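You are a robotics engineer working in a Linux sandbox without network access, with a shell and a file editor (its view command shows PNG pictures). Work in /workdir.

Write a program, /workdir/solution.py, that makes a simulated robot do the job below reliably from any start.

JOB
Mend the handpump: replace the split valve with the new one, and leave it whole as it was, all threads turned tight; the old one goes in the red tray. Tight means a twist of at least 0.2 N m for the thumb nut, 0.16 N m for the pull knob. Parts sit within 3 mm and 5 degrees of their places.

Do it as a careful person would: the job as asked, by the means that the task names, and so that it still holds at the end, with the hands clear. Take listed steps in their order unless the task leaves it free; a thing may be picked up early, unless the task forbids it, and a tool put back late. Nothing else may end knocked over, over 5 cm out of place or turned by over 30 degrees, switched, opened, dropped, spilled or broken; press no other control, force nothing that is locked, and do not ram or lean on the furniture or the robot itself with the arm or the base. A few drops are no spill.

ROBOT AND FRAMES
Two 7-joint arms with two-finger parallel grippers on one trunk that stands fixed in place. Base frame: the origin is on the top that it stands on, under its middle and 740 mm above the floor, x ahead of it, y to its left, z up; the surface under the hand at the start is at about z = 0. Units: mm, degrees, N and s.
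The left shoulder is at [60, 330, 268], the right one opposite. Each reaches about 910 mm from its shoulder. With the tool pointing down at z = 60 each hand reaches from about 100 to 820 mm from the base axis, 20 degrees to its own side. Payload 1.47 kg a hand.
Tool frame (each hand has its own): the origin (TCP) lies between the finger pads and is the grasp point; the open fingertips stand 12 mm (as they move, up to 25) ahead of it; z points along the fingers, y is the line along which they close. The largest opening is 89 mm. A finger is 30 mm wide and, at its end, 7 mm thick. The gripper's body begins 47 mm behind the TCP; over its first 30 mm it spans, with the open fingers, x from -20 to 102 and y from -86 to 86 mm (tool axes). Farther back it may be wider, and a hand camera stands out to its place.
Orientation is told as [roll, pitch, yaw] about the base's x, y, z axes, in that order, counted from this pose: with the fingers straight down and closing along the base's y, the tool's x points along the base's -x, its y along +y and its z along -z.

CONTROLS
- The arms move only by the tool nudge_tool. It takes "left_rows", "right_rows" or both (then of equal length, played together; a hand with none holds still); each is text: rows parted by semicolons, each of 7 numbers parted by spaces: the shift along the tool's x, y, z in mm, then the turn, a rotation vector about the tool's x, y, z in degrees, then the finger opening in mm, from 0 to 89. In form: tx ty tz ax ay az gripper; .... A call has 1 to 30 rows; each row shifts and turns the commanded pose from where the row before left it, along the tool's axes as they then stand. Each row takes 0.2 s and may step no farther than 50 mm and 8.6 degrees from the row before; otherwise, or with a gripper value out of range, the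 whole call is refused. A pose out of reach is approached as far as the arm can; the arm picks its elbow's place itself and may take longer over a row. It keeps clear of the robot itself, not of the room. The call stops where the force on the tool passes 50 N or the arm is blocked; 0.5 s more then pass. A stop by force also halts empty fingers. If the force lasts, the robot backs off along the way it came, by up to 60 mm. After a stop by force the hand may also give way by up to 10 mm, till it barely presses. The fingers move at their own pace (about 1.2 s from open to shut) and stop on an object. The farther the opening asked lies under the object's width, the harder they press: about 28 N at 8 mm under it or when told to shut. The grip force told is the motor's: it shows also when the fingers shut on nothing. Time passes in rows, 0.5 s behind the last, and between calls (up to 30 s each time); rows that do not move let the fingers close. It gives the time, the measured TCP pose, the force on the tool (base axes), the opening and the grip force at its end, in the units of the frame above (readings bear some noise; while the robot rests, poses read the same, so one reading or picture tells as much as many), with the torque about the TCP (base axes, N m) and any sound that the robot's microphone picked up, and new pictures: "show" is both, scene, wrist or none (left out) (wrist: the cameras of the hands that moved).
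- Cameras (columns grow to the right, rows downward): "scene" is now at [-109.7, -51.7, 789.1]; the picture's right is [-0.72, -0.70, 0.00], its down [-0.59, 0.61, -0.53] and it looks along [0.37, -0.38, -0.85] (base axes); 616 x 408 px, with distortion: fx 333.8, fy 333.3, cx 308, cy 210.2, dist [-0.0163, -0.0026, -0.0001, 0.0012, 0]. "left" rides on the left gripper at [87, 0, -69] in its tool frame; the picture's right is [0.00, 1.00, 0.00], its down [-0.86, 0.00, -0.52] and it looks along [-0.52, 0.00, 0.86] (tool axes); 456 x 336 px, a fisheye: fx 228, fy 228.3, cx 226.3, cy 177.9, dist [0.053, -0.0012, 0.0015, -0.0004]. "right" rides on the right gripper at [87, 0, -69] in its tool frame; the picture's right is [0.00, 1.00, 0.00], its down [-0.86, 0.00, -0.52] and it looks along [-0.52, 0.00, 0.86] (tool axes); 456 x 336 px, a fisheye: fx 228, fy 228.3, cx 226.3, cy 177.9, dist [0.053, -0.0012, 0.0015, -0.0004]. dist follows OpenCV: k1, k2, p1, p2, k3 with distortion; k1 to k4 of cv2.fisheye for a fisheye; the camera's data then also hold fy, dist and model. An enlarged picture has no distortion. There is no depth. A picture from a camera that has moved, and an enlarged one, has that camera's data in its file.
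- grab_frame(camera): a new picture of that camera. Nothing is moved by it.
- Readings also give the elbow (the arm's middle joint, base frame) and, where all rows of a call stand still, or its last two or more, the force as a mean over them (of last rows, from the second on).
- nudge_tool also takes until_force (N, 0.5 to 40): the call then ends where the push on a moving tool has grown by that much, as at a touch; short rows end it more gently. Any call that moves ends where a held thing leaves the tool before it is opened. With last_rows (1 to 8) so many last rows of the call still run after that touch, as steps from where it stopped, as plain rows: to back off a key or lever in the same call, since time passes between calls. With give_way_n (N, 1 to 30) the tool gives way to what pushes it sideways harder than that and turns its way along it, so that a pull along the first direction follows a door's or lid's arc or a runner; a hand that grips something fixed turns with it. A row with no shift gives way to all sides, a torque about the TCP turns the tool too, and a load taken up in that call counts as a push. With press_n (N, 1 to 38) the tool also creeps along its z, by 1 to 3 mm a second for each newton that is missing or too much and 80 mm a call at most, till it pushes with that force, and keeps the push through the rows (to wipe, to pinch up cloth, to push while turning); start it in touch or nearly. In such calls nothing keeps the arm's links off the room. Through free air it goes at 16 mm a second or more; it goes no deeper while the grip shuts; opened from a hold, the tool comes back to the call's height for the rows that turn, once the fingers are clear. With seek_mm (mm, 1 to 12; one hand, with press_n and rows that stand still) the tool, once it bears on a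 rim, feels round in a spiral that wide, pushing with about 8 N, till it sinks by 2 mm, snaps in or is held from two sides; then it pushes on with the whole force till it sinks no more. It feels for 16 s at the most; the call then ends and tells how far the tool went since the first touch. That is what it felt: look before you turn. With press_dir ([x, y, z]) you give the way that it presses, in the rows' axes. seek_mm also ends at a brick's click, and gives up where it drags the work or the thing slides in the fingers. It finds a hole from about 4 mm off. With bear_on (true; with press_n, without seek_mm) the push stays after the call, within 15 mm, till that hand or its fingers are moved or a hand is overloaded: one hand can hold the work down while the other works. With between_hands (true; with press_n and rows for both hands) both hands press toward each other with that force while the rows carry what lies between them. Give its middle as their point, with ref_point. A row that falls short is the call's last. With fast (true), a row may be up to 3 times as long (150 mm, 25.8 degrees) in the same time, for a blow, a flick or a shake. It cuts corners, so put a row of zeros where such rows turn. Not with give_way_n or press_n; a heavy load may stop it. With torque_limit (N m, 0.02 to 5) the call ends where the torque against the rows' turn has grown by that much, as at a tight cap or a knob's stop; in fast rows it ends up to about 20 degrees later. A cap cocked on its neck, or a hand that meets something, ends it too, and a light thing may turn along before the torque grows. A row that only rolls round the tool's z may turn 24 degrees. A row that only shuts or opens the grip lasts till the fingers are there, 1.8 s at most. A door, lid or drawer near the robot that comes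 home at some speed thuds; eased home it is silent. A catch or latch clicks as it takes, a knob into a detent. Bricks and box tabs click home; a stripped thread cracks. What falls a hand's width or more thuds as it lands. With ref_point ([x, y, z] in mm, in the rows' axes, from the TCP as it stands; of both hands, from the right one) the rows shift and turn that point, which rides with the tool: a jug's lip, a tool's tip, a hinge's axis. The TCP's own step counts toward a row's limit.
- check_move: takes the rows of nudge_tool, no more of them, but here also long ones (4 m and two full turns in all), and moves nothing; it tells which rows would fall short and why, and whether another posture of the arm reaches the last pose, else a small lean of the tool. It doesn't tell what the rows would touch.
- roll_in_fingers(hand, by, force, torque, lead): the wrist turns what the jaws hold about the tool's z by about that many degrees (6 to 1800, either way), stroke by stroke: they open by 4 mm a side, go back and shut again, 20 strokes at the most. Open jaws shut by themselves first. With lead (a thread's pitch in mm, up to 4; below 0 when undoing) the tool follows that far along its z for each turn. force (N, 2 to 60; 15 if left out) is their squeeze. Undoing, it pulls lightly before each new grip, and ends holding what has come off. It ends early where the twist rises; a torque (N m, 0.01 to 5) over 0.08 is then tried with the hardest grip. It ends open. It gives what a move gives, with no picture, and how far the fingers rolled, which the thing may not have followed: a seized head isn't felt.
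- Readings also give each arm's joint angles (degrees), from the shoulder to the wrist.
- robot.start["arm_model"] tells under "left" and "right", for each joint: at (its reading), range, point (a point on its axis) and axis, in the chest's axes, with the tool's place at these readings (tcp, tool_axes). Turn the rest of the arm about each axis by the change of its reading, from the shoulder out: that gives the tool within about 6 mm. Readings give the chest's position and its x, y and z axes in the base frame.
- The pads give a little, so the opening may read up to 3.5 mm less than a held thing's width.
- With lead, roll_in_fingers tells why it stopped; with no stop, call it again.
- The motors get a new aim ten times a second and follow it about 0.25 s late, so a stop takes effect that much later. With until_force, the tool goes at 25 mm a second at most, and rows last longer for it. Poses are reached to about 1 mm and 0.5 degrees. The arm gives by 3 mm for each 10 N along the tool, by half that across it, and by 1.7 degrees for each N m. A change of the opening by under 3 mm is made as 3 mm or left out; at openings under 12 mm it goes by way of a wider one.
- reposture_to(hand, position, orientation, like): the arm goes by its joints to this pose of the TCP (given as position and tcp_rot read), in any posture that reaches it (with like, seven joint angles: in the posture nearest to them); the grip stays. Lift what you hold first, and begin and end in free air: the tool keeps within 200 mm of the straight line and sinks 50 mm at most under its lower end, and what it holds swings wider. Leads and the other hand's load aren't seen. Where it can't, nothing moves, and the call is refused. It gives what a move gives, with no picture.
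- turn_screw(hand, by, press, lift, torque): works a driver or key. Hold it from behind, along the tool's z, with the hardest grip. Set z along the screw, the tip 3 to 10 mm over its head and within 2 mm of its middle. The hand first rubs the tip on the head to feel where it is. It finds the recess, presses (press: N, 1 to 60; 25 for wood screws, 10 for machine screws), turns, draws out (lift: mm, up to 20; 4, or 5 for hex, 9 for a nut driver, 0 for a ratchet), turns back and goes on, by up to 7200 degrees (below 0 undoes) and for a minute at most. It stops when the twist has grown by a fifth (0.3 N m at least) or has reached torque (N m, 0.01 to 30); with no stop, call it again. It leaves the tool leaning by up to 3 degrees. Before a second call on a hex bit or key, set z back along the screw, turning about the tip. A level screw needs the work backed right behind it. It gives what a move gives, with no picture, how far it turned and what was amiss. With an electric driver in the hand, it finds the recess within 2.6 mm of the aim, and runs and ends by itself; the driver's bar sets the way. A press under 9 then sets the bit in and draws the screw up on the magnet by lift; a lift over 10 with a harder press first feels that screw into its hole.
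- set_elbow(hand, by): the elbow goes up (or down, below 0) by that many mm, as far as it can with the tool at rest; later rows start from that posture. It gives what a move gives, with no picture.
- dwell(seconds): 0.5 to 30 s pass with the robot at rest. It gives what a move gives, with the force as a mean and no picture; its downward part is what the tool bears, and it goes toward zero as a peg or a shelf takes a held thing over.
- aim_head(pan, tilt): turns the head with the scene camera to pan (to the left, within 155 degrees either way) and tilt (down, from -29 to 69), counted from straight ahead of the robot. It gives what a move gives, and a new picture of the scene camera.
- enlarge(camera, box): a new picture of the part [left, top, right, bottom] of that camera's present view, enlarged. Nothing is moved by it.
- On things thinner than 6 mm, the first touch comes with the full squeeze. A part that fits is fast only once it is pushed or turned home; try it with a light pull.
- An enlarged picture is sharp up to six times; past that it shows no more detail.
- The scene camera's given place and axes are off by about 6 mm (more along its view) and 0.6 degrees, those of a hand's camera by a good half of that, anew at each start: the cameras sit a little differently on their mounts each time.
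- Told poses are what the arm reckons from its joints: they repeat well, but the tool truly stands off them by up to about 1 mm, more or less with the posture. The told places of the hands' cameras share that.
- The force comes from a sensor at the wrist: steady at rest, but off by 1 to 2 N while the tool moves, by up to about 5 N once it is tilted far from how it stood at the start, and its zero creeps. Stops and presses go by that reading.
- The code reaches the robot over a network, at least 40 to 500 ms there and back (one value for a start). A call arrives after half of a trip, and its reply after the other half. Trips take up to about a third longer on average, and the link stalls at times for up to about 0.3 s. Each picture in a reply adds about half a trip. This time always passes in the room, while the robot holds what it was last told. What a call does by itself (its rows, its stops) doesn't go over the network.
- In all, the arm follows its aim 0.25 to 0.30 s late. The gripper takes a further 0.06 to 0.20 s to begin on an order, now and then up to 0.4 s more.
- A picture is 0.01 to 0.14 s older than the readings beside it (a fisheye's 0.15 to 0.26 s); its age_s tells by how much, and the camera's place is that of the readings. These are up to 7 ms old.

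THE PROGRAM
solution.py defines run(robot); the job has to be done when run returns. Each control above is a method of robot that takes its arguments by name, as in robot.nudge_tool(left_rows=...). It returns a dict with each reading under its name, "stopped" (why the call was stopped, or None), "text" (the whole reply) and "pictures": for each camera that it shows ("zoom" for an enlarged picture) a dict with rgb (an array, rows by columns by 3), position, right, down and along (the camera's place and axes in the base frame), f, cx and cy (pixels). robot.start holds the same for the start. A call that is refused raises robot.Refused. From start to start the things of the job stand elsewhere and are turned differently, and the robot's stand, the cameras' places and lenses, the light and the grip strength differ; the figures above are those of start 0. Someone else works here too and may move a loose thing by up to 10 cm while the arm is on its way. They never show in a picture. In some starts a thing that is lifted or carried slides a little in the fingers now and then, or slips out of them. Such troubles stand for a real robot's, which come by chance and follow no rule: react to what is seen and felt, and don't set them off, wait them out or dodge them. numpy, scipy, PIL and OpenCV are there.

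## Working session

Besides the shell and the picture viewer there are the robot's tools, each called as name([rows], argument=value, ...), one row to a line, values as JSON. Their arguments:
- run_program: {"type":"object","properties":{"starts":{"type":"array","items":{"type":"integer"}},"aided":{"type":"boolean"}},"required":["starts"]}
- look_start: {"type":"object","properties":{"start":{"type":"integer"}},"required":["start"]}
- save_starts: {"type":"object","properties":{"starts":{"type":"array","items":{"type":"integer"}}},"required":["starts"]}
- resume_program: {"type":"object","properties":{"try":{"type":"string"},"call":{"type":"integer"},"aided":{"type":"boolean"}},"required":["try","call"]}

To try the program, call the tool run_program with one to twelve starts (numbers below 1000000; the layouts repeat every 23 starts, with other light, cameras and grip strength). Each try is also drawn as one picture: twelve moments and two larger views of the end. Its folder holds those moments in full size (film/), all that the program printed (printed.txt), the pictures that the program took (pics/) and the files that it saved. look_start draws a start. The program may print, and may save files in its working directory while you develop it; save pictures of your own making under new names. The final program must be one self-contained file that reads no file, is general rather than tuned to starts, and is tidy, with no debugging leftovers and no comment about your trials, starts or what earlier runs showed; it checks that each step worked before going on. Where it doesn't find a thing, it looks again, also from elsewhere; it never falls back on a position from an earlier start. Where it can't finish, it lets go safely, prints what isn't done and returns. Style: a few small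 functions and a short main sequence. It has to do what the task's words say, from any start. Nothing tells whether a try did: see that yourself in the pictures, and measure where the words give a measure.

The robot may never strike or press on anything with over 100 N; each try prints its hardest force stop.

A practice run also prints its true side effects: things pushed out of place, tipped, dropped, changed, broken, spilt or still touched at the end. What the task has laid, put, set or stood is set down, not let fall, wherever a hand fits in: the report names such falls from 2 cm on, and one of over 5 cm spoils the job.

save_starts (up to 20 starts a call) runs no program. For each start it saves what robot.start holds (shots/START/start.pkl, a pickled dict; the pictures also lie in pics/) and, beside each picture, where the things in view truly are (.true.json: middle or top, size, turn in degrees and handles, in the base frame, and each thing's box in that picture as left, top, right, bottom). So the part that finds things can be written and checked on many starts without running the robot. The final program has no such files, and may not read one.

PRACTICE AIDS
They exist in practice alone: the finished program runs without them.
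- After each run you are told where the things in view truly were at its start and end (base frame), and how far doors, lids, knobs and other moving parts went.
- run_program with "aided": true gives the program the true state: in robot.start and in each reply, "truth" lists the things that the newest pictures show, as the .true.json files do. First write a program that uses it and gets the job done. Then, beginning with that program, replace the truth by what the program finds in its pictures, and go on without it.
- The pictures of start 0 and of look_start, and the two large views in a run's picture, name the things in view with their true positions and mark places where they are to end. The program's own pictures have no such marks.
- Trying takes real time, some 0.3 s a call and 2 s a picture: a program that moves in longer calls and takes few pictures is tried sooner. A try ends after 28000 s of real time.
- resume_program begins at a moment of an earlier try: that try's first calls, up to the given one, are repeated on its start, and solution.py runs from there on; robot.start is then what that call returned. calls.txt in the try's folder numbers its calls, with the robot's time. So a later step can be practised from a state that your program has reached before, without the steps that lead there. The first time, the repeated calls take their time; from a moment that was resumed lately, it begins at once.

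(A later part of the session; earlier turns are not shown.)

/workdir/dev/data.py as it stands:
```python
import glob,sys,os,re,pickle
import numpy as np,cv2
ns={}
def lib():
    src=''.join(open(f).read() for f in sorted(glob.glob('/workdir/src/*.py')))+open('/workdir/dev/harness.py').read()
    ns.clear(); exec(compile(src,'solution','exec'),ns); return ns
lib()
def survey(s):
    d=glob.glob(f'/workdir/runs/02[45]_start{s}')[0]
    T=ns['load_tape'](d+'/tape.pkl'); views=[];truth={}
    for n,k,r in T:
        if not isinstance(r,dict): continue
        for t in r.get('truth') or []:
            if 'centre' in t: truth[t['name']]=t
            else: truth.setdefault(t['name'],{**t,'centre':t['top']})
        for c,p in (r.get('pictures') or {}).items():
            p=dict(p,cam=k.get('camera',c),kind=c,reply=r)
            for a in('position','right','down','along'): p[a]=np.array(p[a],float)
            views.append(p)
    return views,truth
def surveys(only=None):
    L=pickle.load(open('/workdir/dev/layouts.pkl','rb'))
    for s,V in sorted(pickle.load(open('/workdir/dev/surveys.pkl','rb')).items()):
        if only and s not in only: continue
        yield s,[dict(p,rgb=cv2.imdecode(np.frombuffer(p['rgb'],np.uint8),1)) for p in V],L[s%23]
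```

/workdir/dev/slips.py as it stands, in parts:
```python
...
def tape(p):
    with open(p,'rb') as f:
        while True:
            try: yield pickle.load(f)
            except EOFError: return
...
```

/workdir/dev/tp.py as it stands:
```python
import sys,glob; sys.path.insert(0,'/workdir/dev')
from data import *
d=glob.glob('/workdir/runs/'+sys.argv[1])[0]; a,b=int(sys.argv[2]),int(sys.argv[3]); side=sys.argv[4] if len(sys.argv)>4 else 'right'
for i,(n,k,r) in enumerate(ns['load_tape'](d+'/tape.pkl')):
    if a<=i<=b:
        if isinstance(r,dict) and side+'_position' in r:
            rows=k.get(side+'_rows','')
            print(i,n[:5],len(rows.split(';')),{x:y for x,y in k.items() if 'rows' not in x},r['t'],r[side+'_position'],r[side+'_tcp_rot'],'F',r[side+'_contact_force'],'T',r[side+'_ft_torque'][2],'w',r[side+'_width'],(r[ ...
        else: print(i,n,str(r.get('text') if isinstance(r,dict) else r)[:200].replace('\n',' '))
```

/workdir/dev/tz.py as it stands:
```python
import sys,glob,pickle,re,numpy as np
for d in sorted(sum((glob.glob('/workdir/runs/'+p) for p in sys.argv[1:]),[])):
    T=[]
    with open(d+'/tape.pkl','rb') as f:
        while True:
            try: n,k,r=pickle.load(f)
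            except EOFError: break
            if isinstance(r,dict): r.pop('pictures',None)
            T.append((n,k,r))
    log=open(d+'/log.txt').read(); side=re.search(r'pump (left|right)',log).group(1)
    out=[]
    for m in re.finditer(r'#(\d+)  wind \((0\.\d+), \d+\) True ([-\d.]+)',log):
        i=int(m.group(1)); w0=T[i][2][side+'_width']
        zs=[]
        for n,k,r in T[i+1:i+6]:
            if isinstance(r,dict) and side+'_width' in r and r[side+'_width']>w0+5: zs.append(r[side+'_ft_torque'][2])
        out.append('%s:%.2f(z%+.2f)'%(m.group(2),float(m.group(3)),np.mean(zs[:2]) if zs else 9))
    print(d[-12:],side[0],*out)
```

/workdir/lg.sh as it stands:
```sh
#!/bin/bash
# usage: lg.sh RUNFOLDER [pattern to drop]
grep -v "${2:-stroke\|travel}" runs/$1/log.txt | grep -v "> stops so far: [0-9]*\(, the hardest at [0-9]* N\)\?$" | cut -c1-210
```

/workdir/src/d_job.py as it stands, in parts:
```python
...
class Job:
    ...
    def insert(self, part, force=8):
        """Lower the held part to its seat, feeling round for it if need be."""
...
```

```bash
cd /workdir; python3 dev/tz.py '052*'; for s in 155 178 201 224; do grep "pump right" runs/052_start$s/log.txt | cut -c60-220; grep "stroke\|wind" runs/052_start$s/log.txt | awk '/wind \(0.12/{f=1} f' | cut -c1-120 | tail -14; done; grep -l "blocked" runs/0[345]*/log.txt
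```

```text
052_start128 l 0.24:0.36(z+0.01) 0.12:0.15(z-0.01) 0.3:0.37(z+0.00) 0.3:0.48(z+0.00) 0.3:0.39(z-0.01)
052_start129 r 0.24:0.34(z+0.01) 0.12:0.13(z+0.03) 0.3:0.31(z+0.03) 0.3:0.33(z+0.02) 0.3:0.31(z+0.03)
052_start155 r 0.24:0.37(z+0.00) 0.12:0.12(z+0.03) 0.3:0.31(z+0.04) 0.3:0.41(z+0.03) 0.3:0.30(z+0.04)
052_start178 r 0.24:0.26(z+0.01) 0.24:0.25(z+0.02) 0.12:0.19(z+0.03) 0.3:0.31(z+0.02) 0.3:0.34(z+0.03) 0.3:0.32(z+0.02)
052_start201 r 0.24:0.25(z-0.03) 0.24:0.26(z-0.01) 0.12:0.15(z+0.00) 0.3:0.34(z+0.00) 0.3:0.32(z+0.00) 0.3:0.35(z+0.00)
052_start224 r 0.24:0.24(z+0.00) 0.12:0.12(z+0.00) 0.3:0.33(z+0.02) 0.3:0.36(z+0.01) 0.3:0.36(z+0.02)
.4  5.7 -3.2  0.2 -0.2 -0.1] [([180], 0), ([-152], -3), ([90, -90], 0), ([-147], -3), ([-147], -3)]
2134.5 #1092   stroke -1 147.3 yaw -12 F [-1.8 -1.6  5.7] T 0.06 w 23.8 
2139.7 #1094   stroke -1 147.2 yaw -12 F [-1.9 -0.2  3.1] T 0.09 w 25.2 
2145.7 #1096   stroke -1 147.2 yaw -12 F [-1.6 -0.1  4. ] T 0.17 w 23.8 
2151.5 #1098   stroke -1 147.1 yaw -12 F [-2.   0.3  3.9] T 0.14 w 23.8 
2157.1 #1100   stroke -1 147.0 yaw -12 F [-1.4  0.4  3.5] T 0.03 w 23.8 
2162.9 #1102   stroke -1 146.9 yaw -13 F [-1.3  0.4  0.9] T -0.09 w 24.1 
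2168.7 #1104   stroke -1 146.8 yaw -12 F [-1.8 -0.4  3.6] T 0.01 w 24.8 
2174.7 #1106   stroke -1 146.7 yaw -12 F [-1.4  1.   3.2] T 0.06 w 25.2 
2179.3 #1108   stroke -1 146.7 yaw 10 F [-1.6  0.2  1.1] T 0.07 w 24.1 STOP
2182.6 #1111  wind (0.3, 8) True 0.31 -102.7
2214.3 #1130   stroke -1 146.7 yaw 34 F [-2.   0.   1.8] T -0.02 w 23.8 STOP
2215.4 #1131  wind (0.3, 8) True 0.41 -102.9
2244.5 #1147   stroke -1 147.1 yaw 8 F [-2.  1.  1.] T -0.22 w 23.8 STOP
2245.6 #1148  wind (0.3, 8) True 0.3 -100.6
.8  1.6  0.9 -0.2 -0.1 -0.1] [([180], 0), ([-156], -3), ([90, -90], 0), ([-147], -3), ([-147], -3)]
1896.0 #984  wind (0.12, 8) True 0.19 -159.5
1930.2 #1003   stroke -1 147.4 yaw -16 F [-0.2 -0.8  5.6] T 0.09 w 23.5 
1936.4 #1005   stroke -1 147.3 yaw -16 F [ 0.3 -0.9  4.8] T 0.16 w 24.8 
1942.8 #1007   stroke -1 147.2 yaw -16 F [0.4 0.1 3.6] T 0.22 w 23.5 
1948.9 #1009   stroke -1 147.1 yaw -16 F [-0.5  0.2  0.9] T 0.13 w 23.5 
1955.1 #1011   stroke -1 146.9 yaw -16 F [0.1 0.3 3.5] T 0.09 w 23.5 
1959.7 #1013   stroke -1 146.9 yaw 14 F [-0.2  0.2  0.8] T -0.04 w 24.8 STOP
1960.8 #1014  wind (0.3, 8) True 0.31 -98.3
1994.1 #1033   stroke -1 146.7 yaw 19 F [-0.1 -0.6  1.1] T -0.01 w 23.5 STOP
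1995.2 #1034  wind (0.3, 8) True 0.34 -117.4
2027.7 #1052   stroke -1 147.0 yaw -16 F [0.4 0.2 3.6] T 0.03 w 24.8 
2032.5 #1054   stroke -1 147.0 yaw 14 F [-0.2 -0.1  0.9] T 0.06 w 23.9 STOP
2033.6 #1055  wind (0.3, 8) True 0.32 -98.0
.2  3.9  5.2  0.1  0.1  0. ] [([180], 0), ([-152], -3), ([90, -90], 0), ([-147], -3), ([-147], -3)]
2043.3 #1107   stroke -1 147.3 yaw -12 F [ 1.1 -1.3  4. ] T 0.07 w 25.2 
2048.7 #1109   stroke -1 147.3 yaw -12 F [ 2.5 -1.3  5. ] T 0.1 w 23.7 
2054.5 #1111   stroke -1 147.2 yaw -12 F [0.4 0.1 3.5] T 0.12 w 25.2 
2060.4 #1113   stroke -1 147.1 yaw -12 F [ 1.6 -0.8  5.8] T 0.15 w 23.7 
2066.0 #1115   stroke -1 147.0 yaw -12 F [1.2 0.2 3.6] T -0.05 w 23.9 
2071.8 #1117   stroke -1 146.9 yaw -12 F [0.6 0.6 3.8] T 0.19 w 25.2 
2076.3 #1119   stroke -1 146.9 yaw 4 F [1.1 0.8 1.8] T -0.04 w 23.7 STOP
2080.3 #1123  wind (0.3, 8) False 0.26 -110.2
2085.4 #1125   stroke -1 146.8 yaw -4 F [0.3 0.8 2.1] T -0.16 w 23.7 STOP
2089.5 #1129  wind (0.3, 8) True 0.34 -118.4
2122.0 #1148   stroke -1 146.7 yaw -2 F [ 0.2 -0.2  1.4] T 0.05 w 23.7 STOP
2123.1 #1149  wind (0.3, 8) True 0.32 -138.4
2152.7 #1165   stroke -1 146.9 yaw -11 F [ 1.3 -0.2  2. ] T -0.03 w 23.7 STOP
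2155.7 #1168  wind (0.3, 8) True 0.35 -123.4
.47  1.22  1.45 -0.38  0.02  0.04] [([180], 0), ([-152], -3), ([90, -90], 0), ([-147], -3), ([-147], -3)]
2304.9 #1075  wind (0.12, 8) True 0.12 -151.9
2338.0 #1091   stroke -1 147.5 yaw -12 F [-0.6 -0.8  1.5] T 0.09 w 25.1 
2344.6 #1093   stroke -1 147.4 yaw -12 F [-0.3 -0.9  2.8] T 0.13 w 23.8 
2351.0 #1095   stroke -1 147.3 yaw -12 F [-0.3 -0.7  2.7] T -0.12 w 24.1 
2357.3 #1097   stroke -1 147.3 yaw -12 F [-0.4 -1.5  2.5] T 0.03 w 24.8 
2364.0 #1099   stroke -1 147.2 yaw -12 F [ 0.1 -0.6  2.3] T 0.17 w 25.1 
2368.7 #1101   stroke -1 147.2 yaw 10 F [-0.3  0.2 -0.5] T -0.22 w 23.8 STOP
2373.7 #1105  wind (0.3, 8) False 0.28 -104.9
2378.9 #1107   stroke -1 147.1 yaw 3 F [-0.7 -0.7 -0.8] T -0.15 w 23.8 STOP
2380.2 #1108  wind (0.3, 8) True 0.33 -104.9
2412.1 #1124   stroke -1 146.9 yaw 27 F [-0.5  0.1 -0.3] T 0.02 w 23.8 STOP
2414.8 #1126  wind (0.3, 8) True 0.36 -110.9
2450.8 #1145   stroke -1 147.3 yaw 2 F [-1.1 -0.5 -0.4] T 0.08 w 23.8 STOP
2452.1 #1146  wind (0.3, 8) True 0.36 -106.2
runs/039_start81/log.txt
runs/052_start178/log.txt
runs/052_start201/log.txt
```

```bash
cd /workdir; python3 dev/tp.py 052_start178 593 602 | cut -c1-250; python3 dev/tp.py 052_start201 650 657 | cut -c1-250; python3 - <<'P'
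import sys; sys.path.insert(0,'dev')
from data import *
for d,ii in(('052_start178',(595,596,597)),('052_start201',(652,653))):
    T=ns['load_tape']('/workdir/runs/'+d+'/tape.pkl')
    for i in ii: print(i,T[i][1]['right_rows'][:200]); print('   ',[l for l in T[i][2]['text'].split('\n') if not l.startswith(('left','chest','head'))])
P
grep -h "let go head" runs/0[45]*_start{17,40,109,132,155,224}/log.txt | cut -c1-170; grep -B3 -A3 "blocked" runs/039_start81/log.txt | head -12 | cut -c1-200
```

```text
593 nudge 2 {} 1117.3 [63.6, -176.5, 209.3] [-0.1, -0.2, 129.0] F [0.5, -0.2, -0.2] T 0.06 w 39.3 
594 nudge 2 {} 1118.4 [64.0, -177.0, 209.3] [0.0, -0.2, 127.3] F [1.4, -0.7, 0.2] T 0.28 w 39.3 
595 nudge 1 {} 1119.3 [64.3, -177.0, 209.1] [0.2, -0.1, 134.6] F [1.1, 0.8, -2.4] T 0.01 w 39.3 
596 nudge 2 {} 1120.8 [63.7, -177.2, 206.7] [0.2, -0.1, 135.1] F [0.8, 0.8, -0.3] T 0.02 w 59.2 
597 nudge 6 {} 1121.7 [63.7, -177.0, 207.1] [0.3, -0.1, 135.1] F [0.7, 1.0, 0.9] T 0.0 w 59.6 stopped in row 2 (right hand): the arm was blocked (arm near the robot
598 nudge 2 {} 1123.2 [65.1, -176.3, 204.2] [0.1, 0.1, 135.0] F [7.0, 8.4, -5.9] T 0.0 w 67.2 
599 nudge 8 {} 1125.5 [63.6, -177.8, 256.7] [-0.1, -0.1, 135.0] F [0.3, 0.2, 0.2] T 0.02 w 69.5 
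600 nudge 2 {} 1127.2 [63.5, -177.8, 256.6] [-0.1, -0.1, 135.0] F [0.3, 0.1, 0.1] T 0.01 w 72.5 
601 check_move every row is in reach
602 nudge 2 {} 1128.5 [63.5, -176.2, 277.9] [-0.1, -0.1, 135.0] F [0.2, 0.0, 0.2] T 0.01 w 72.5 
650 nudge 2 {} 1173.9 [63.4, -177.0, 208.2] [-0.1, 0.0, 127.0] F [3.6, -0.1, 0.5] T 0.24 w 39.2 
651 nudge 1 {} 1174.8 [63.5, -176.9, 208.2] [0.1, 0.0, 134.5] F [0.6, -0.2, 0.4] T -0.02 w 39.2 
652 nudge 2 {} 1176.4 [64.4, -176.5, 205.6] [0.1, 0.0, 134.7] F [3.2, 3.5, -2.7] T -0.02 w 58.4 
653 nudge 6 {} 1177.1 [64.8, -176.0, 205.1] [0.2, 0.0, 134.7] F [1.7, 1.9, -0.6] T -0.04 w 59.2 stopped in row 1 (right hand): the arm was blocked (arm near the robot
654 nudge 2 {} 1178.5 [65.8, -175.5, 202.6] [0.1, 0.2, 134.7] F [8.5, 9.7, -7.3] T -0.02 w 66.4 
655 nudge 7 {} 1180.5 [63.9, -176.6, 255.3] [-0.1, 0.0, 134.7] F [0.7, 0.1, -0.1] T -0.01 w 69.2 
656 nudge 2 {} 1182.1 [63.9, -176.6, 255.2] [-0.1, 0.0, 134.7] F [0.6, 0.0, -0.2] T -0.01 w 72.0 
657 check_move every row is in reach
595 0.000 0.000 0.000 0.000 0.000 -8.000 29.500
    ['t: 1119.3', 'right_position: [64.3, -177.0, 209.1]', 'right_tcp_rot: [0.2, -0.1, 134.6]', 'right_contact_force: [1.1, 0.8, -2.4]', 'right_ft_torque: [0.1, -0.11, 0.01]', 'right_width: 39.3', 'right_finger_force: 27.4', 'right_joint angles: [55.4, -80.5, 21.4, 166.3, 21.3, 93.3, 105.8]', 'right_elbow: [-114.9, -549.9, 364.9]', "right joints allow a turn about the tool's z of: [20.0, -280.0]"]
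596 0.000 0.000 0.000 0.000 0.000 0.000 29.500; 0.000 0.000 0.000 0.000 0.000 0.000 60.000
    ['t: 1120.8', 'right_position: [63.7, -177.2, 206.7]', 'right_tcp_rot: [0.2, -0.1, 135.1]', 'right_contact_force: [0.8, 0.8, -0.3]', 'right_mean force: [0.89, 0.8, -1.02]', 'right_ft_torque: [-0.03, 0.04, 0.02]', 'right_width: 59.2', 'right_finger_force: 0.1', 'right_joint angles: [55.7, -80.7, 21.6, 166.8, 21.5, 93.2, 105.5]', 'right_elbow: [-114.0, -552.0, 364.0]', "right joints allow a turn about the tool's z of: [20.0, -210.0]"]
597 0.000 0.000 -4.695 0.000 0.000 0.000 60.000; 0.000 0.000 -9.390 0.000 0.000 0.000 60.000; 0.000 0.000 -13.415 0.000 0.000 0.000 60.000; 0.000 0.000 -13.415 0.000 0.000 0.000 60.000; 0.000 0.000 -9.390
    ['t: 1121.7', 'right_position: [63.7, -177.0, 207.1]', 'right_tcp_rot: [0.3, -0.1, 135.1]', 'right_contact_force: [0.7, 1.0, 0.9]', 'right_ft_torque: [-0.11, 0.08, 0.0]', 'right_width: 59.6', 'right_finger_force: 0.0', 'right_joint angles: [55.6, -80.5, 21.6, 166.6, 21.5, 93.2, 105.4]', 'right_elbow: [-114.8, -551.1, 365.0]', "right joints allow a turn about the tool's z of: [20.0, -210.0]", 'stops so far: 1', "stopped in row 2 (right hand): the arm was blocked (arm near the robot's body); the commanded pose is now the measured one"]
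652 0.000 0.000 0.000 0.000 0.000 0.000 29.500; 0.000 0.000 0.000 0.000 0.000 0.000 60.000
    ['t: 1176.4', 'right_position: [64.4, -176.5, 205.6]', 'right_tcp_rot: [0.1, 0.0, 134.7]', 'right_contact_force: [3.2, 3.5, -2.7]', 'right_mean force: [1.95, 1.59, -0.95]', 'right_ft_torque: [0.04, 0.0, -0.02]', 'right_width: 58.4', 'right_finger_force: 0.0', 'right_joint angles: [54.3, -81.0, 22.6, 166.8, 22.4, 93.4, 104.6]', 'right_elbow: [-121.0, -546.9, 362.0]', "right joints allow a turn about the tool's z of: [20.0, -210.0]"]
653 0.000 0.000 -4.695 0.000 0.000 0.000 60.000; 0.000 0.000 -9.390 0.000 0.000 0.000 60.000; 0.000 0.000 -13.415 0.000 0.000 0.000 60.000; 0.000 0.000 -13.415 0.000 0.000 0.000 60.000; 0.000 0.000 -9.390
    ['t: 1177.1', 'right_position: [64.8, -176.0, 205.1]', 'right_tcp_rot: [0.2, 0.0, 134.7]', 'right_contact_force: [1.7, 1.9, -0.6]', 'right_ft_torque: [0.0, 0.04, -0.04]', 'right_width: 59.2', 'right_finger_force: 0.1', 'right_joint angles: [54.2, -80.8, 22.7, 166.8, 22.4, 93.2, 104.5]', 'right_elbow: [-120.9, -547.2, 363.1]', "right joints allow a turn about the tool's z of: [20.0, -210.0]", 'stops so far: 1', "stopped in row 1 (right hand): the arm was blocked (arm near the robot's body); the commanded pose is now the measured one"]
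 809.7 #407 let go head [ 359.2 -115.5  167.1  135.     0. ] dz 2.1 w 39.6 F [ 0.3 -0.4 -8.4] phi -81 J [-15.  -5. 143.]
1223.1 #681 let go head [  63.6 -176.9  208.1  134.4    0. ] dz 0.1 w 39.6 F [-0.1 -0.3  2.7] phi -134 J [-79.  18. 167.]
 927.9 #408 let go head [ 359.6 -127.2  166.4  135.2    0. ] dz 1.4 w 39.2 F [ 0.3 -0.3 -8.5] phi -79 J [-17.  -7. 145.]
1395.5 #659 let go head [  62.8 -176.1  208.7  134.6    0. ] dz 0.7 w 39.6 F [0.5 0.2 2.4] phi -134 J [-78.  17. 167.]
 819.8 #415 let go head [ 360.1 -128.   166.3  135.3    0. ] dz 1.3 w 39.2 F [-0.5  0.  -8.1] phi -79 J [-16.  -8. 144.]
1219.9 #687 let go head [  63.7 -175.2  208.1  134.9    0. ] dz 0.1 w 39.2 F [-0.4  0.3  2.8] phi -134 J [-78.  16. 167.]
 956.6 #408 let go head [ 359.6 -115.4  166.6  135.4    0. ] dz 1.6 w 39.3 F [ 0.  -0.4 -8.7] phi -80 J [-15.  -5. 143.]
1381.5 #627 let go head [  63.8 -176.2  208.9  133.7    0. ] dz 0.9 w 39.6 F [ 0.5  0.1 -0.6] phi -135 J [-78.  16. 167.]
 855.8 #430 let go head [ 372.  -103.8  165.5  134.7    0. ] dz 0.5 w 39.2 F [-0.6  0.6 -7.8] phi -81 J [-11.  -2. 140.]
1312.1 #709 let go head [  62.6 -176.2  207.9  134.5    0. ] dz -0.1 w 39.2 F [-0.5  0.5  3.3] phi -135 J [-76.  13. 167.]
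 941.5 #428 let go head [ 360.6 -127.1  166.1  135.     0. ] dz 1.1 w 39.3 F [ 0.1  0.4 -8.5] phi -79 J [-16.  -6. 144.]
1430.8 #692 let go head [  64.2 -176.5  207.9  134.7    0. ] dz -0.1 w 39.3 F [-0.7 -0.3  1.6] phi -134 J [-79.  20. 167.]
 730.0 #366 locate new valve [  -8.1 -177.8    0. ]
 734.0 #370  tuck [146. -74. -41. 179. -41.  75.   1.]
 736.5 #371  travel [ -15.1 -172.7   65.   -36. ] J [155. -81. -65. 181. -65.  81.  12.]
 740.4 #373    > the right forearm leant on something, up to 46 N / hardest press of base, trunk or arm so far: 44 N / stopped in row 8 (right hand): the arm was blocked (forearm on something outside)
 742.7 #374    > the right forearm leant on something, up to 44 N / hardest press of base, trunk or arm so far: 44 N / stopped in row 5 (right hand): the arm was blocked (forearm on something outside)
 744.0 #375    > the right forearm leant on something, up to 49 N / hardest press of base, trunk or arm so far: 47 N / stopped in row 4 (right hand): the arm was blocked (forearm on something outside)
 745.1 #376    > the right forearm leant on something, up to 64 N / hardest press of base, trunk or arm so far: 61 N / stopped in row 3 (right hand): the arm was blocked (forearm on something outside)
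 747.1 #377    > the right forearm leant on something, up to 56 N / hardest press of base, trunk or arm so far: 61 N / stopped in row 3 (right hand): the arm was blocked (forearm on something outside)
 749.7 #378    > the right forearm leant on something, up to 47 N / hardest press of base, trunk or arm so far: 61 N / stopped in row 6 (right hand): the arm was blocked (forearm on something outside)
 752.1 #379    > the right forearm leant on something, up to 44 N / hardest press of base, trunk or arm so far: 61 N / stopped in row 5 (right hand): the arm was blocked (forearm on something outside)
 754.4 #380    > the right forearm leant on something, up to 48 N / hardest press of base, trunk or arm so far: 61 N / stopped in row 5 (right hand): the arm was blocked (forearm on something outside)
 755.5 #381    > the right forearm leant on something, up to 17 N / hardest press of base, trunk or arm so far: 61 N / stopped in row 3 (right hand): the arm was blocked (forearm on something outside)
```

View /workdir/runs/052_start178/film.png

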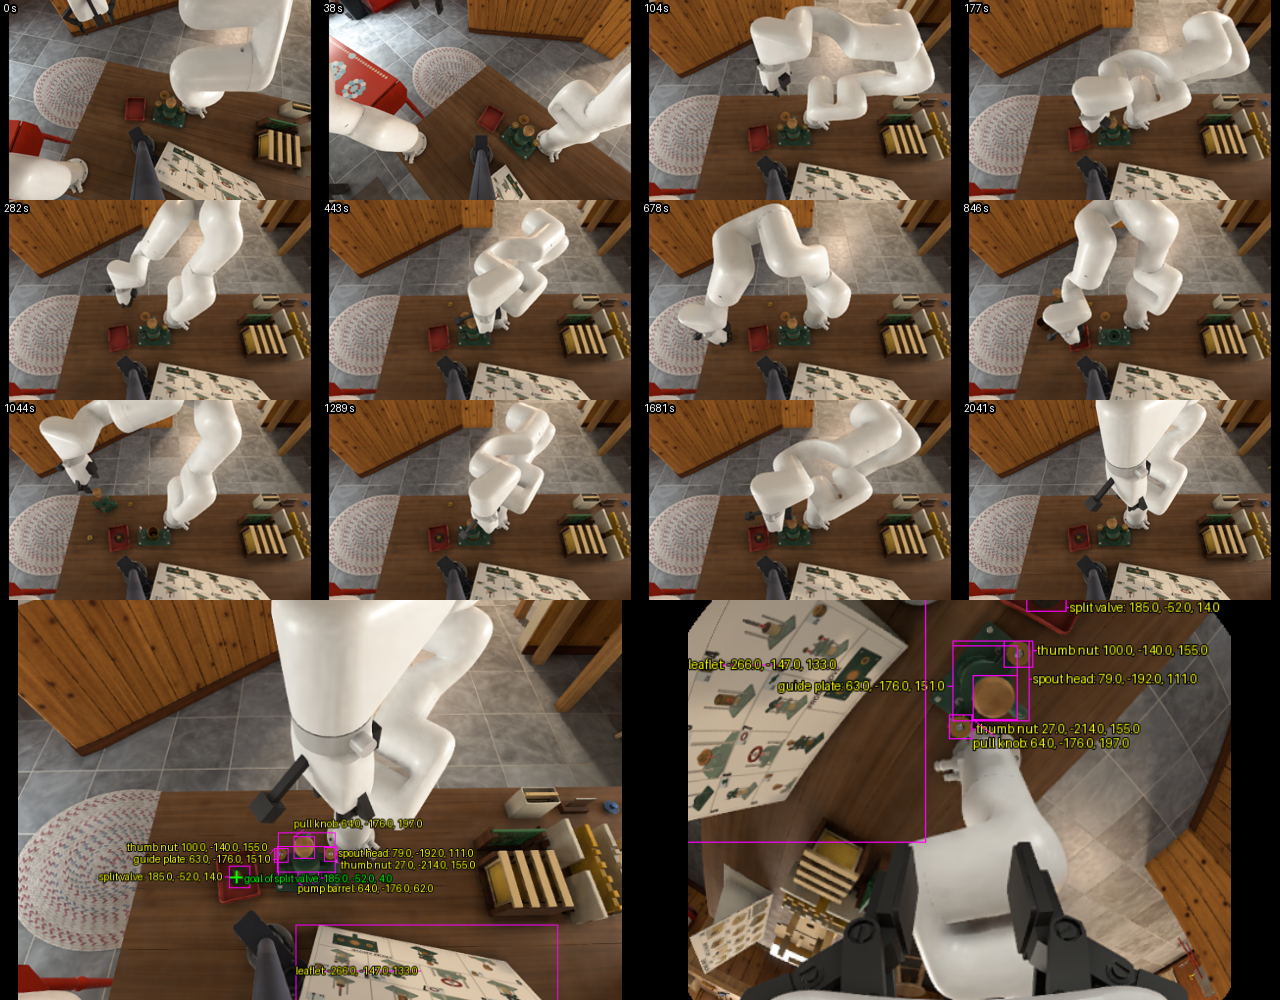

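```bash
cd /workdir; python3 - <<'P'
import pickle
with open('/workdir/runs/052_start178/tape.pkl','rb') as f: st=pickle.load(f)[2]
print(st['arm_model']['right']['range'])
P
for s in 155 178 201 224; do grep -B4 "took head" runs/052_start$s/log.txt | grep travel | head -1 | cut -c1-120; done
grep -B12 -A6 "sits askew" runs/052_start224/log.txt | grep -v "rings\|tuck" | cut -c1-170 | head -30; ./lg.sh 052_start224 'stroke\|rings\|tuck' | grep -A22 "let go new valve \[  6" | head -30 | cut -c1-170
```

```text
[[-175.0, 175.0], [-116.0, 118.0], [-175.0, 175.0], [-3.0, 181.0], [-175.0, 175.0], [-95.0, 178.0], [-175.0, 175.0]]
 819.0 #413  travel [  63.3 -176.5  238.   134.8    0. ] J [ 57. -77.  18. 161.  18.  95. 108.]
 703.2 #349  travel [  63.6 -176.8  238.   135.1    0. ] J [ 70. -75.  11. 162.  10.  92. 118.]
 786.7 #409  travel [  63.7 -176.9  238.   135.     0. ] J [ 70. -75.  11. 162.  11.  92. 119.]
 902.4 #411  travel [  64.  -176.7  238.   134.9    0. ] J [ 56. -78.  19. 161.  18.  96. 107.]
1179.9 #549 let go new valve [  64.4 -176.9   59.2 -102.1   -3. ] dz 0.2 w 15.5 F [0.3 0.1 0.1] phi -10 J [-115.  -81.  181.]
1194.6 #557  travel [  64.  -176.7  129.6 -102.1   -3. ] J [115. -78. -31. 178. -29.  82.  36.]
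1194.6 #559 locate new valve [  63.9 -177.3   24. ]
1209.7 #567  travel [  64.  -176.7  129.6 -102.1   -3. ] J [ 99. -72. -14. 179. -12.  76.  21.]
1209.7 #569 locate new valve [  63.8 -177.3   24. ]
1220.6 #573  travel [  64.  -176.7   89.6 -102.1   -3. ] J [122. -82. -51. 181. -49.  84.  45.]
1228.2 #577 took new valve [  63.6 -176.7   74.2 -102.1   -3. ] w 15.5 shift 0.21 F [ 0.   0.  -1.1]
1242.3 #583  travel [  64.1 -176.5   79.6 -105.2   -3. ] J [127. -90. -60. 181. -58.  91.  53.]
1250.5 #587   feel 54.6 8 True 59.1 F [-0.1  0.3  0.1]
1250.5 #587 let go new valve [  64.2 -175.8   59.1 -105.5   -3. ] dz 0.1 w 15.5 F [-0.1  0.3  0.1] phi -14 J [-108.  -78.  181.]
1264.0 #594  travel [  64.  -176.7  129.6 -102.1   -3. ] J [100. -72. -15. 179. -13.  76.  21.]
1264.0 #596 locate new valve [  63.6 -176.5   24. ]
1280.6 #604  travel [360.3  16.3 146.  229.1   0. ] J [ 93.   5. -44. 127.   5.  50.  -3.]
1280.6 #606 locate barrel [360.1  17.    0. ]
1290.0 #612  travel [360.1  17.  106.6 -90.   -3. ] J [ 91.  12. -42. 127.   9.  47. -46.]
1301.3 #619 took barrel [359.6  17.   91.9 -90.   -3. ] w 52.1 shift -0.06 F [-0.5  0.3 -3. ]
1317.6 #625  travel [  64.  -176.8  124.6 -102.1   -3. ] J [113. -77. -30. 179. -28.  80.  34.]
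1333.8 #634   feel 99.6 8 True 104.3 F [-0.3  0.3 -2.8]
1333.8 #634 let go barrel [  64.  -176.6  104.3 -102.2   -3. ] dz 0.3 w 52.1 F [-0.3  0.3 -2.8] phi -11 J [-77. -38. 181.]
1351.9 #645  travel [ 360.8 -127.3  235.   214.     0. ] J [ 58. -23. -22. 136.  -9.  65.   8.]
1351.9 #647 locate head [ 360.7 -125.8    0. ]
1361.1 #652  travel [ 360.7 -125.8  195.   134.7    0. ] J [ 42. -18.  -8. 141.  -3.  57.  82.]
1371.9 #659   bears 0.07
1375.5 #661   bears 8.9
1375.5 #661 took head [ 360.9 -125.9  185.   134.6    0. ] w 39.3 shift 0.5 F [-0.3  0.1 -8.9]
1382.3 #664  travel [  64.  -176.7  345.   134.8    0. ] J [ 56. -67.  13. 141.  12. 106. 109.]
1384.8 #666   bears 8.8
1389.6 #672   bears 8.9
1398.7 #678   feel 310.0 3 False 310.1 F [-0.1  0.  -8.6]
1400.2 #679   bears 8.7
```

```bash
cd /workdir; ls; wc -l src/*.py; grep -n "gap=60\|gap" src/c_bench.py | head -30; grep -n "def travel" -A45 src/d_job.py
```

```text
dev
lg.sh
lib_show.py
mk.sh
mk2.sh
mont.py
pics
runs
shots
solution.py
src
src_old1
start0
t1.py
view
  229 src/a_motion.py
  203 src/b_camera.py
  126 src/c_bench.py
  565 src/d_job.py
 1123 total
20:    gap: float = 0      # the opening to take it and let it go
48:    fallen_nut = Part("fallen nut", 16, 26, hold=28, width=24.5, gap=38, grips=(0,), tilt=LEAN, tip=66, size=(13, 26))
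49:    inverted_nut = Part("upside-down nut", 16, 17, hold=28, width=24.5, gap=38, grips=range(0, 360, 20), tilt=LEAN, tip=81,
51:    fallen_barrel = Part("fallen barrel", 43, 52, hold=35, width=51.5, gap=77, grips=(0, 180), tilt=LEAN, tip=66, size=(70, 52))
52:    nuts = [Part(f"{which} thumb nut", 13, 17, hold=31, width=24.5, gap=33, rings=((12.8, 16.6), (4.4, 16.6)),
54:    head = Part("head", 75, 75, stalk=177, hold=165, width=39.5, gap=60, rings=((20, 164), (18, 171), (16, 174)),
56:    barrel = Part("barrel", 27, 68, hold=76, width=51.5, gap=68, rings=((26, 68), (23, 68)), likeness=0.65,
58:    valves = [Part(f"{which} valve", 26, 19, hold=35, width=16, gap=26, rings=((26, 4), (13, 8), (8, 19)), ways=between_rods)
114:        """For each pose, the least gap that the hand and its load leave to what stands on the table."""
122:        gaps = [np.maximum(self.at(self.to_tall, middle) - radius, bottom - TALL)]
123:        gaps += [np.maximum(apart(middle, thing.place) - girth - radius, bottom - thing.place[2] - height)
126:        return np.min(gaps, (0, 1))
31:    def travel(self, goal):
32-        """Go up as far as the way needs, across, and gently down to the pose."""
33-        arm, way = self.arm, self.route(goal)
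34-        require(way is not None, "the arm finds no way there")
35-        if abs(arm.joints[2]) > 25 and way[0, 2] > arm.aim[2]:
36-            arm.level(way[0, 2])
37-            arm.raise_elbow()
38-        arm.fly([*arm.line(way[0], 30), *way[1:]])
39-        if apart(goal, arm.base) < 230 and goal[2] < 150:
40-            arm.tuck_elbow()
41-        elif abs(arm.joints[2]) > 25:
42-            arm.raise_elbow()
43-        require(way[0, 2] < goal[2] + 1 or not arm.feel(goal, 6, 10), "something is in the hand's way")
44-
45-    def rate(self, poses, sweep=0, room=None):
46-        """Poses are better the more room they leave and the less they wind the wrist or fold the arm."""
47-        if room is None:
48-            beneath = [thing for thing in self.bench.things if apart(thing.place, poses[0]) < thing.radius]
49-            room = self.bench.room(poses, self.arm.base, self.held, beneath)
50-        wrist, fold = abs(self.arm.wrist_angle(poses)) + sweep, np.maximum(135 - self.arm.stretch(poses), 0)
51-        scores = np.minimum(room, 35) - 0.08 * wrist - 3 * np.maximum(wrist - 135, 0) - fold
52-        return np.where(fold > np.where(poses[:, 4] < 0, 42, 20), -np.inf, scores)
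53-
54-    def choose(self, poses, scores):
55-        """The best of the poses that the arm can reach from above."""
56-        for _ in range(40):
57-            pose = poses[np.argmax(scores)]
58-            if scores.max() > -np.inf and self.route(pose) is not None:
59-                return pose
60-            scores = np.where((abs(poses - pose) < (18, 18, 18, 10, 3)).all(1), -np.inf, scores)
61-        raise Trouble("the arm cannot reach the place")
62-
63-    def hover(self, place, z, wrist=None, back=0):
64-        """Bring the hand over a place, or so far back from it; higher up where it has no room."""
65-        poses = np.array([self.arm.facing(place, z + up, angle) for up in (0, 50, 100, 150) for angle in range(-120, 121, 20)])
66-        poses[:, :2] += back * heading(poses[:, 3])
67-        room = self.bench.room(poses, self.arm.base, self.held)
68-        wish = 0.6 * (poses[:, 2] - z) + (0 if wrist is None else abs(self.arm.wrist_angle(poses) - wrist))
69-        self.travel(self.choose(poses, self.rate(poses, room=room) - wish - 200 * (room < 5)))
70-
71-    def rest(self, arm):
72-        """Swing an arm out to its side; the left one only as far as its shoulder, which then bulges forward, stays clear."""
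73-        angles = np.linspace(bearing(arm.pose[:2] - arm.base), 90 * np.sign(arm.base[1]), 12)
74-        clear = (self.bench.at(self.bench.to_tall, arm.base + 100 * heading(angles - 90)) > 75) | (arm.side == "right")
75-        arm.swing_out(360, angles[max(np.argmin(np.r_[clear, False]) - 1, 0)])
76-        arm.raise_elbow()
```

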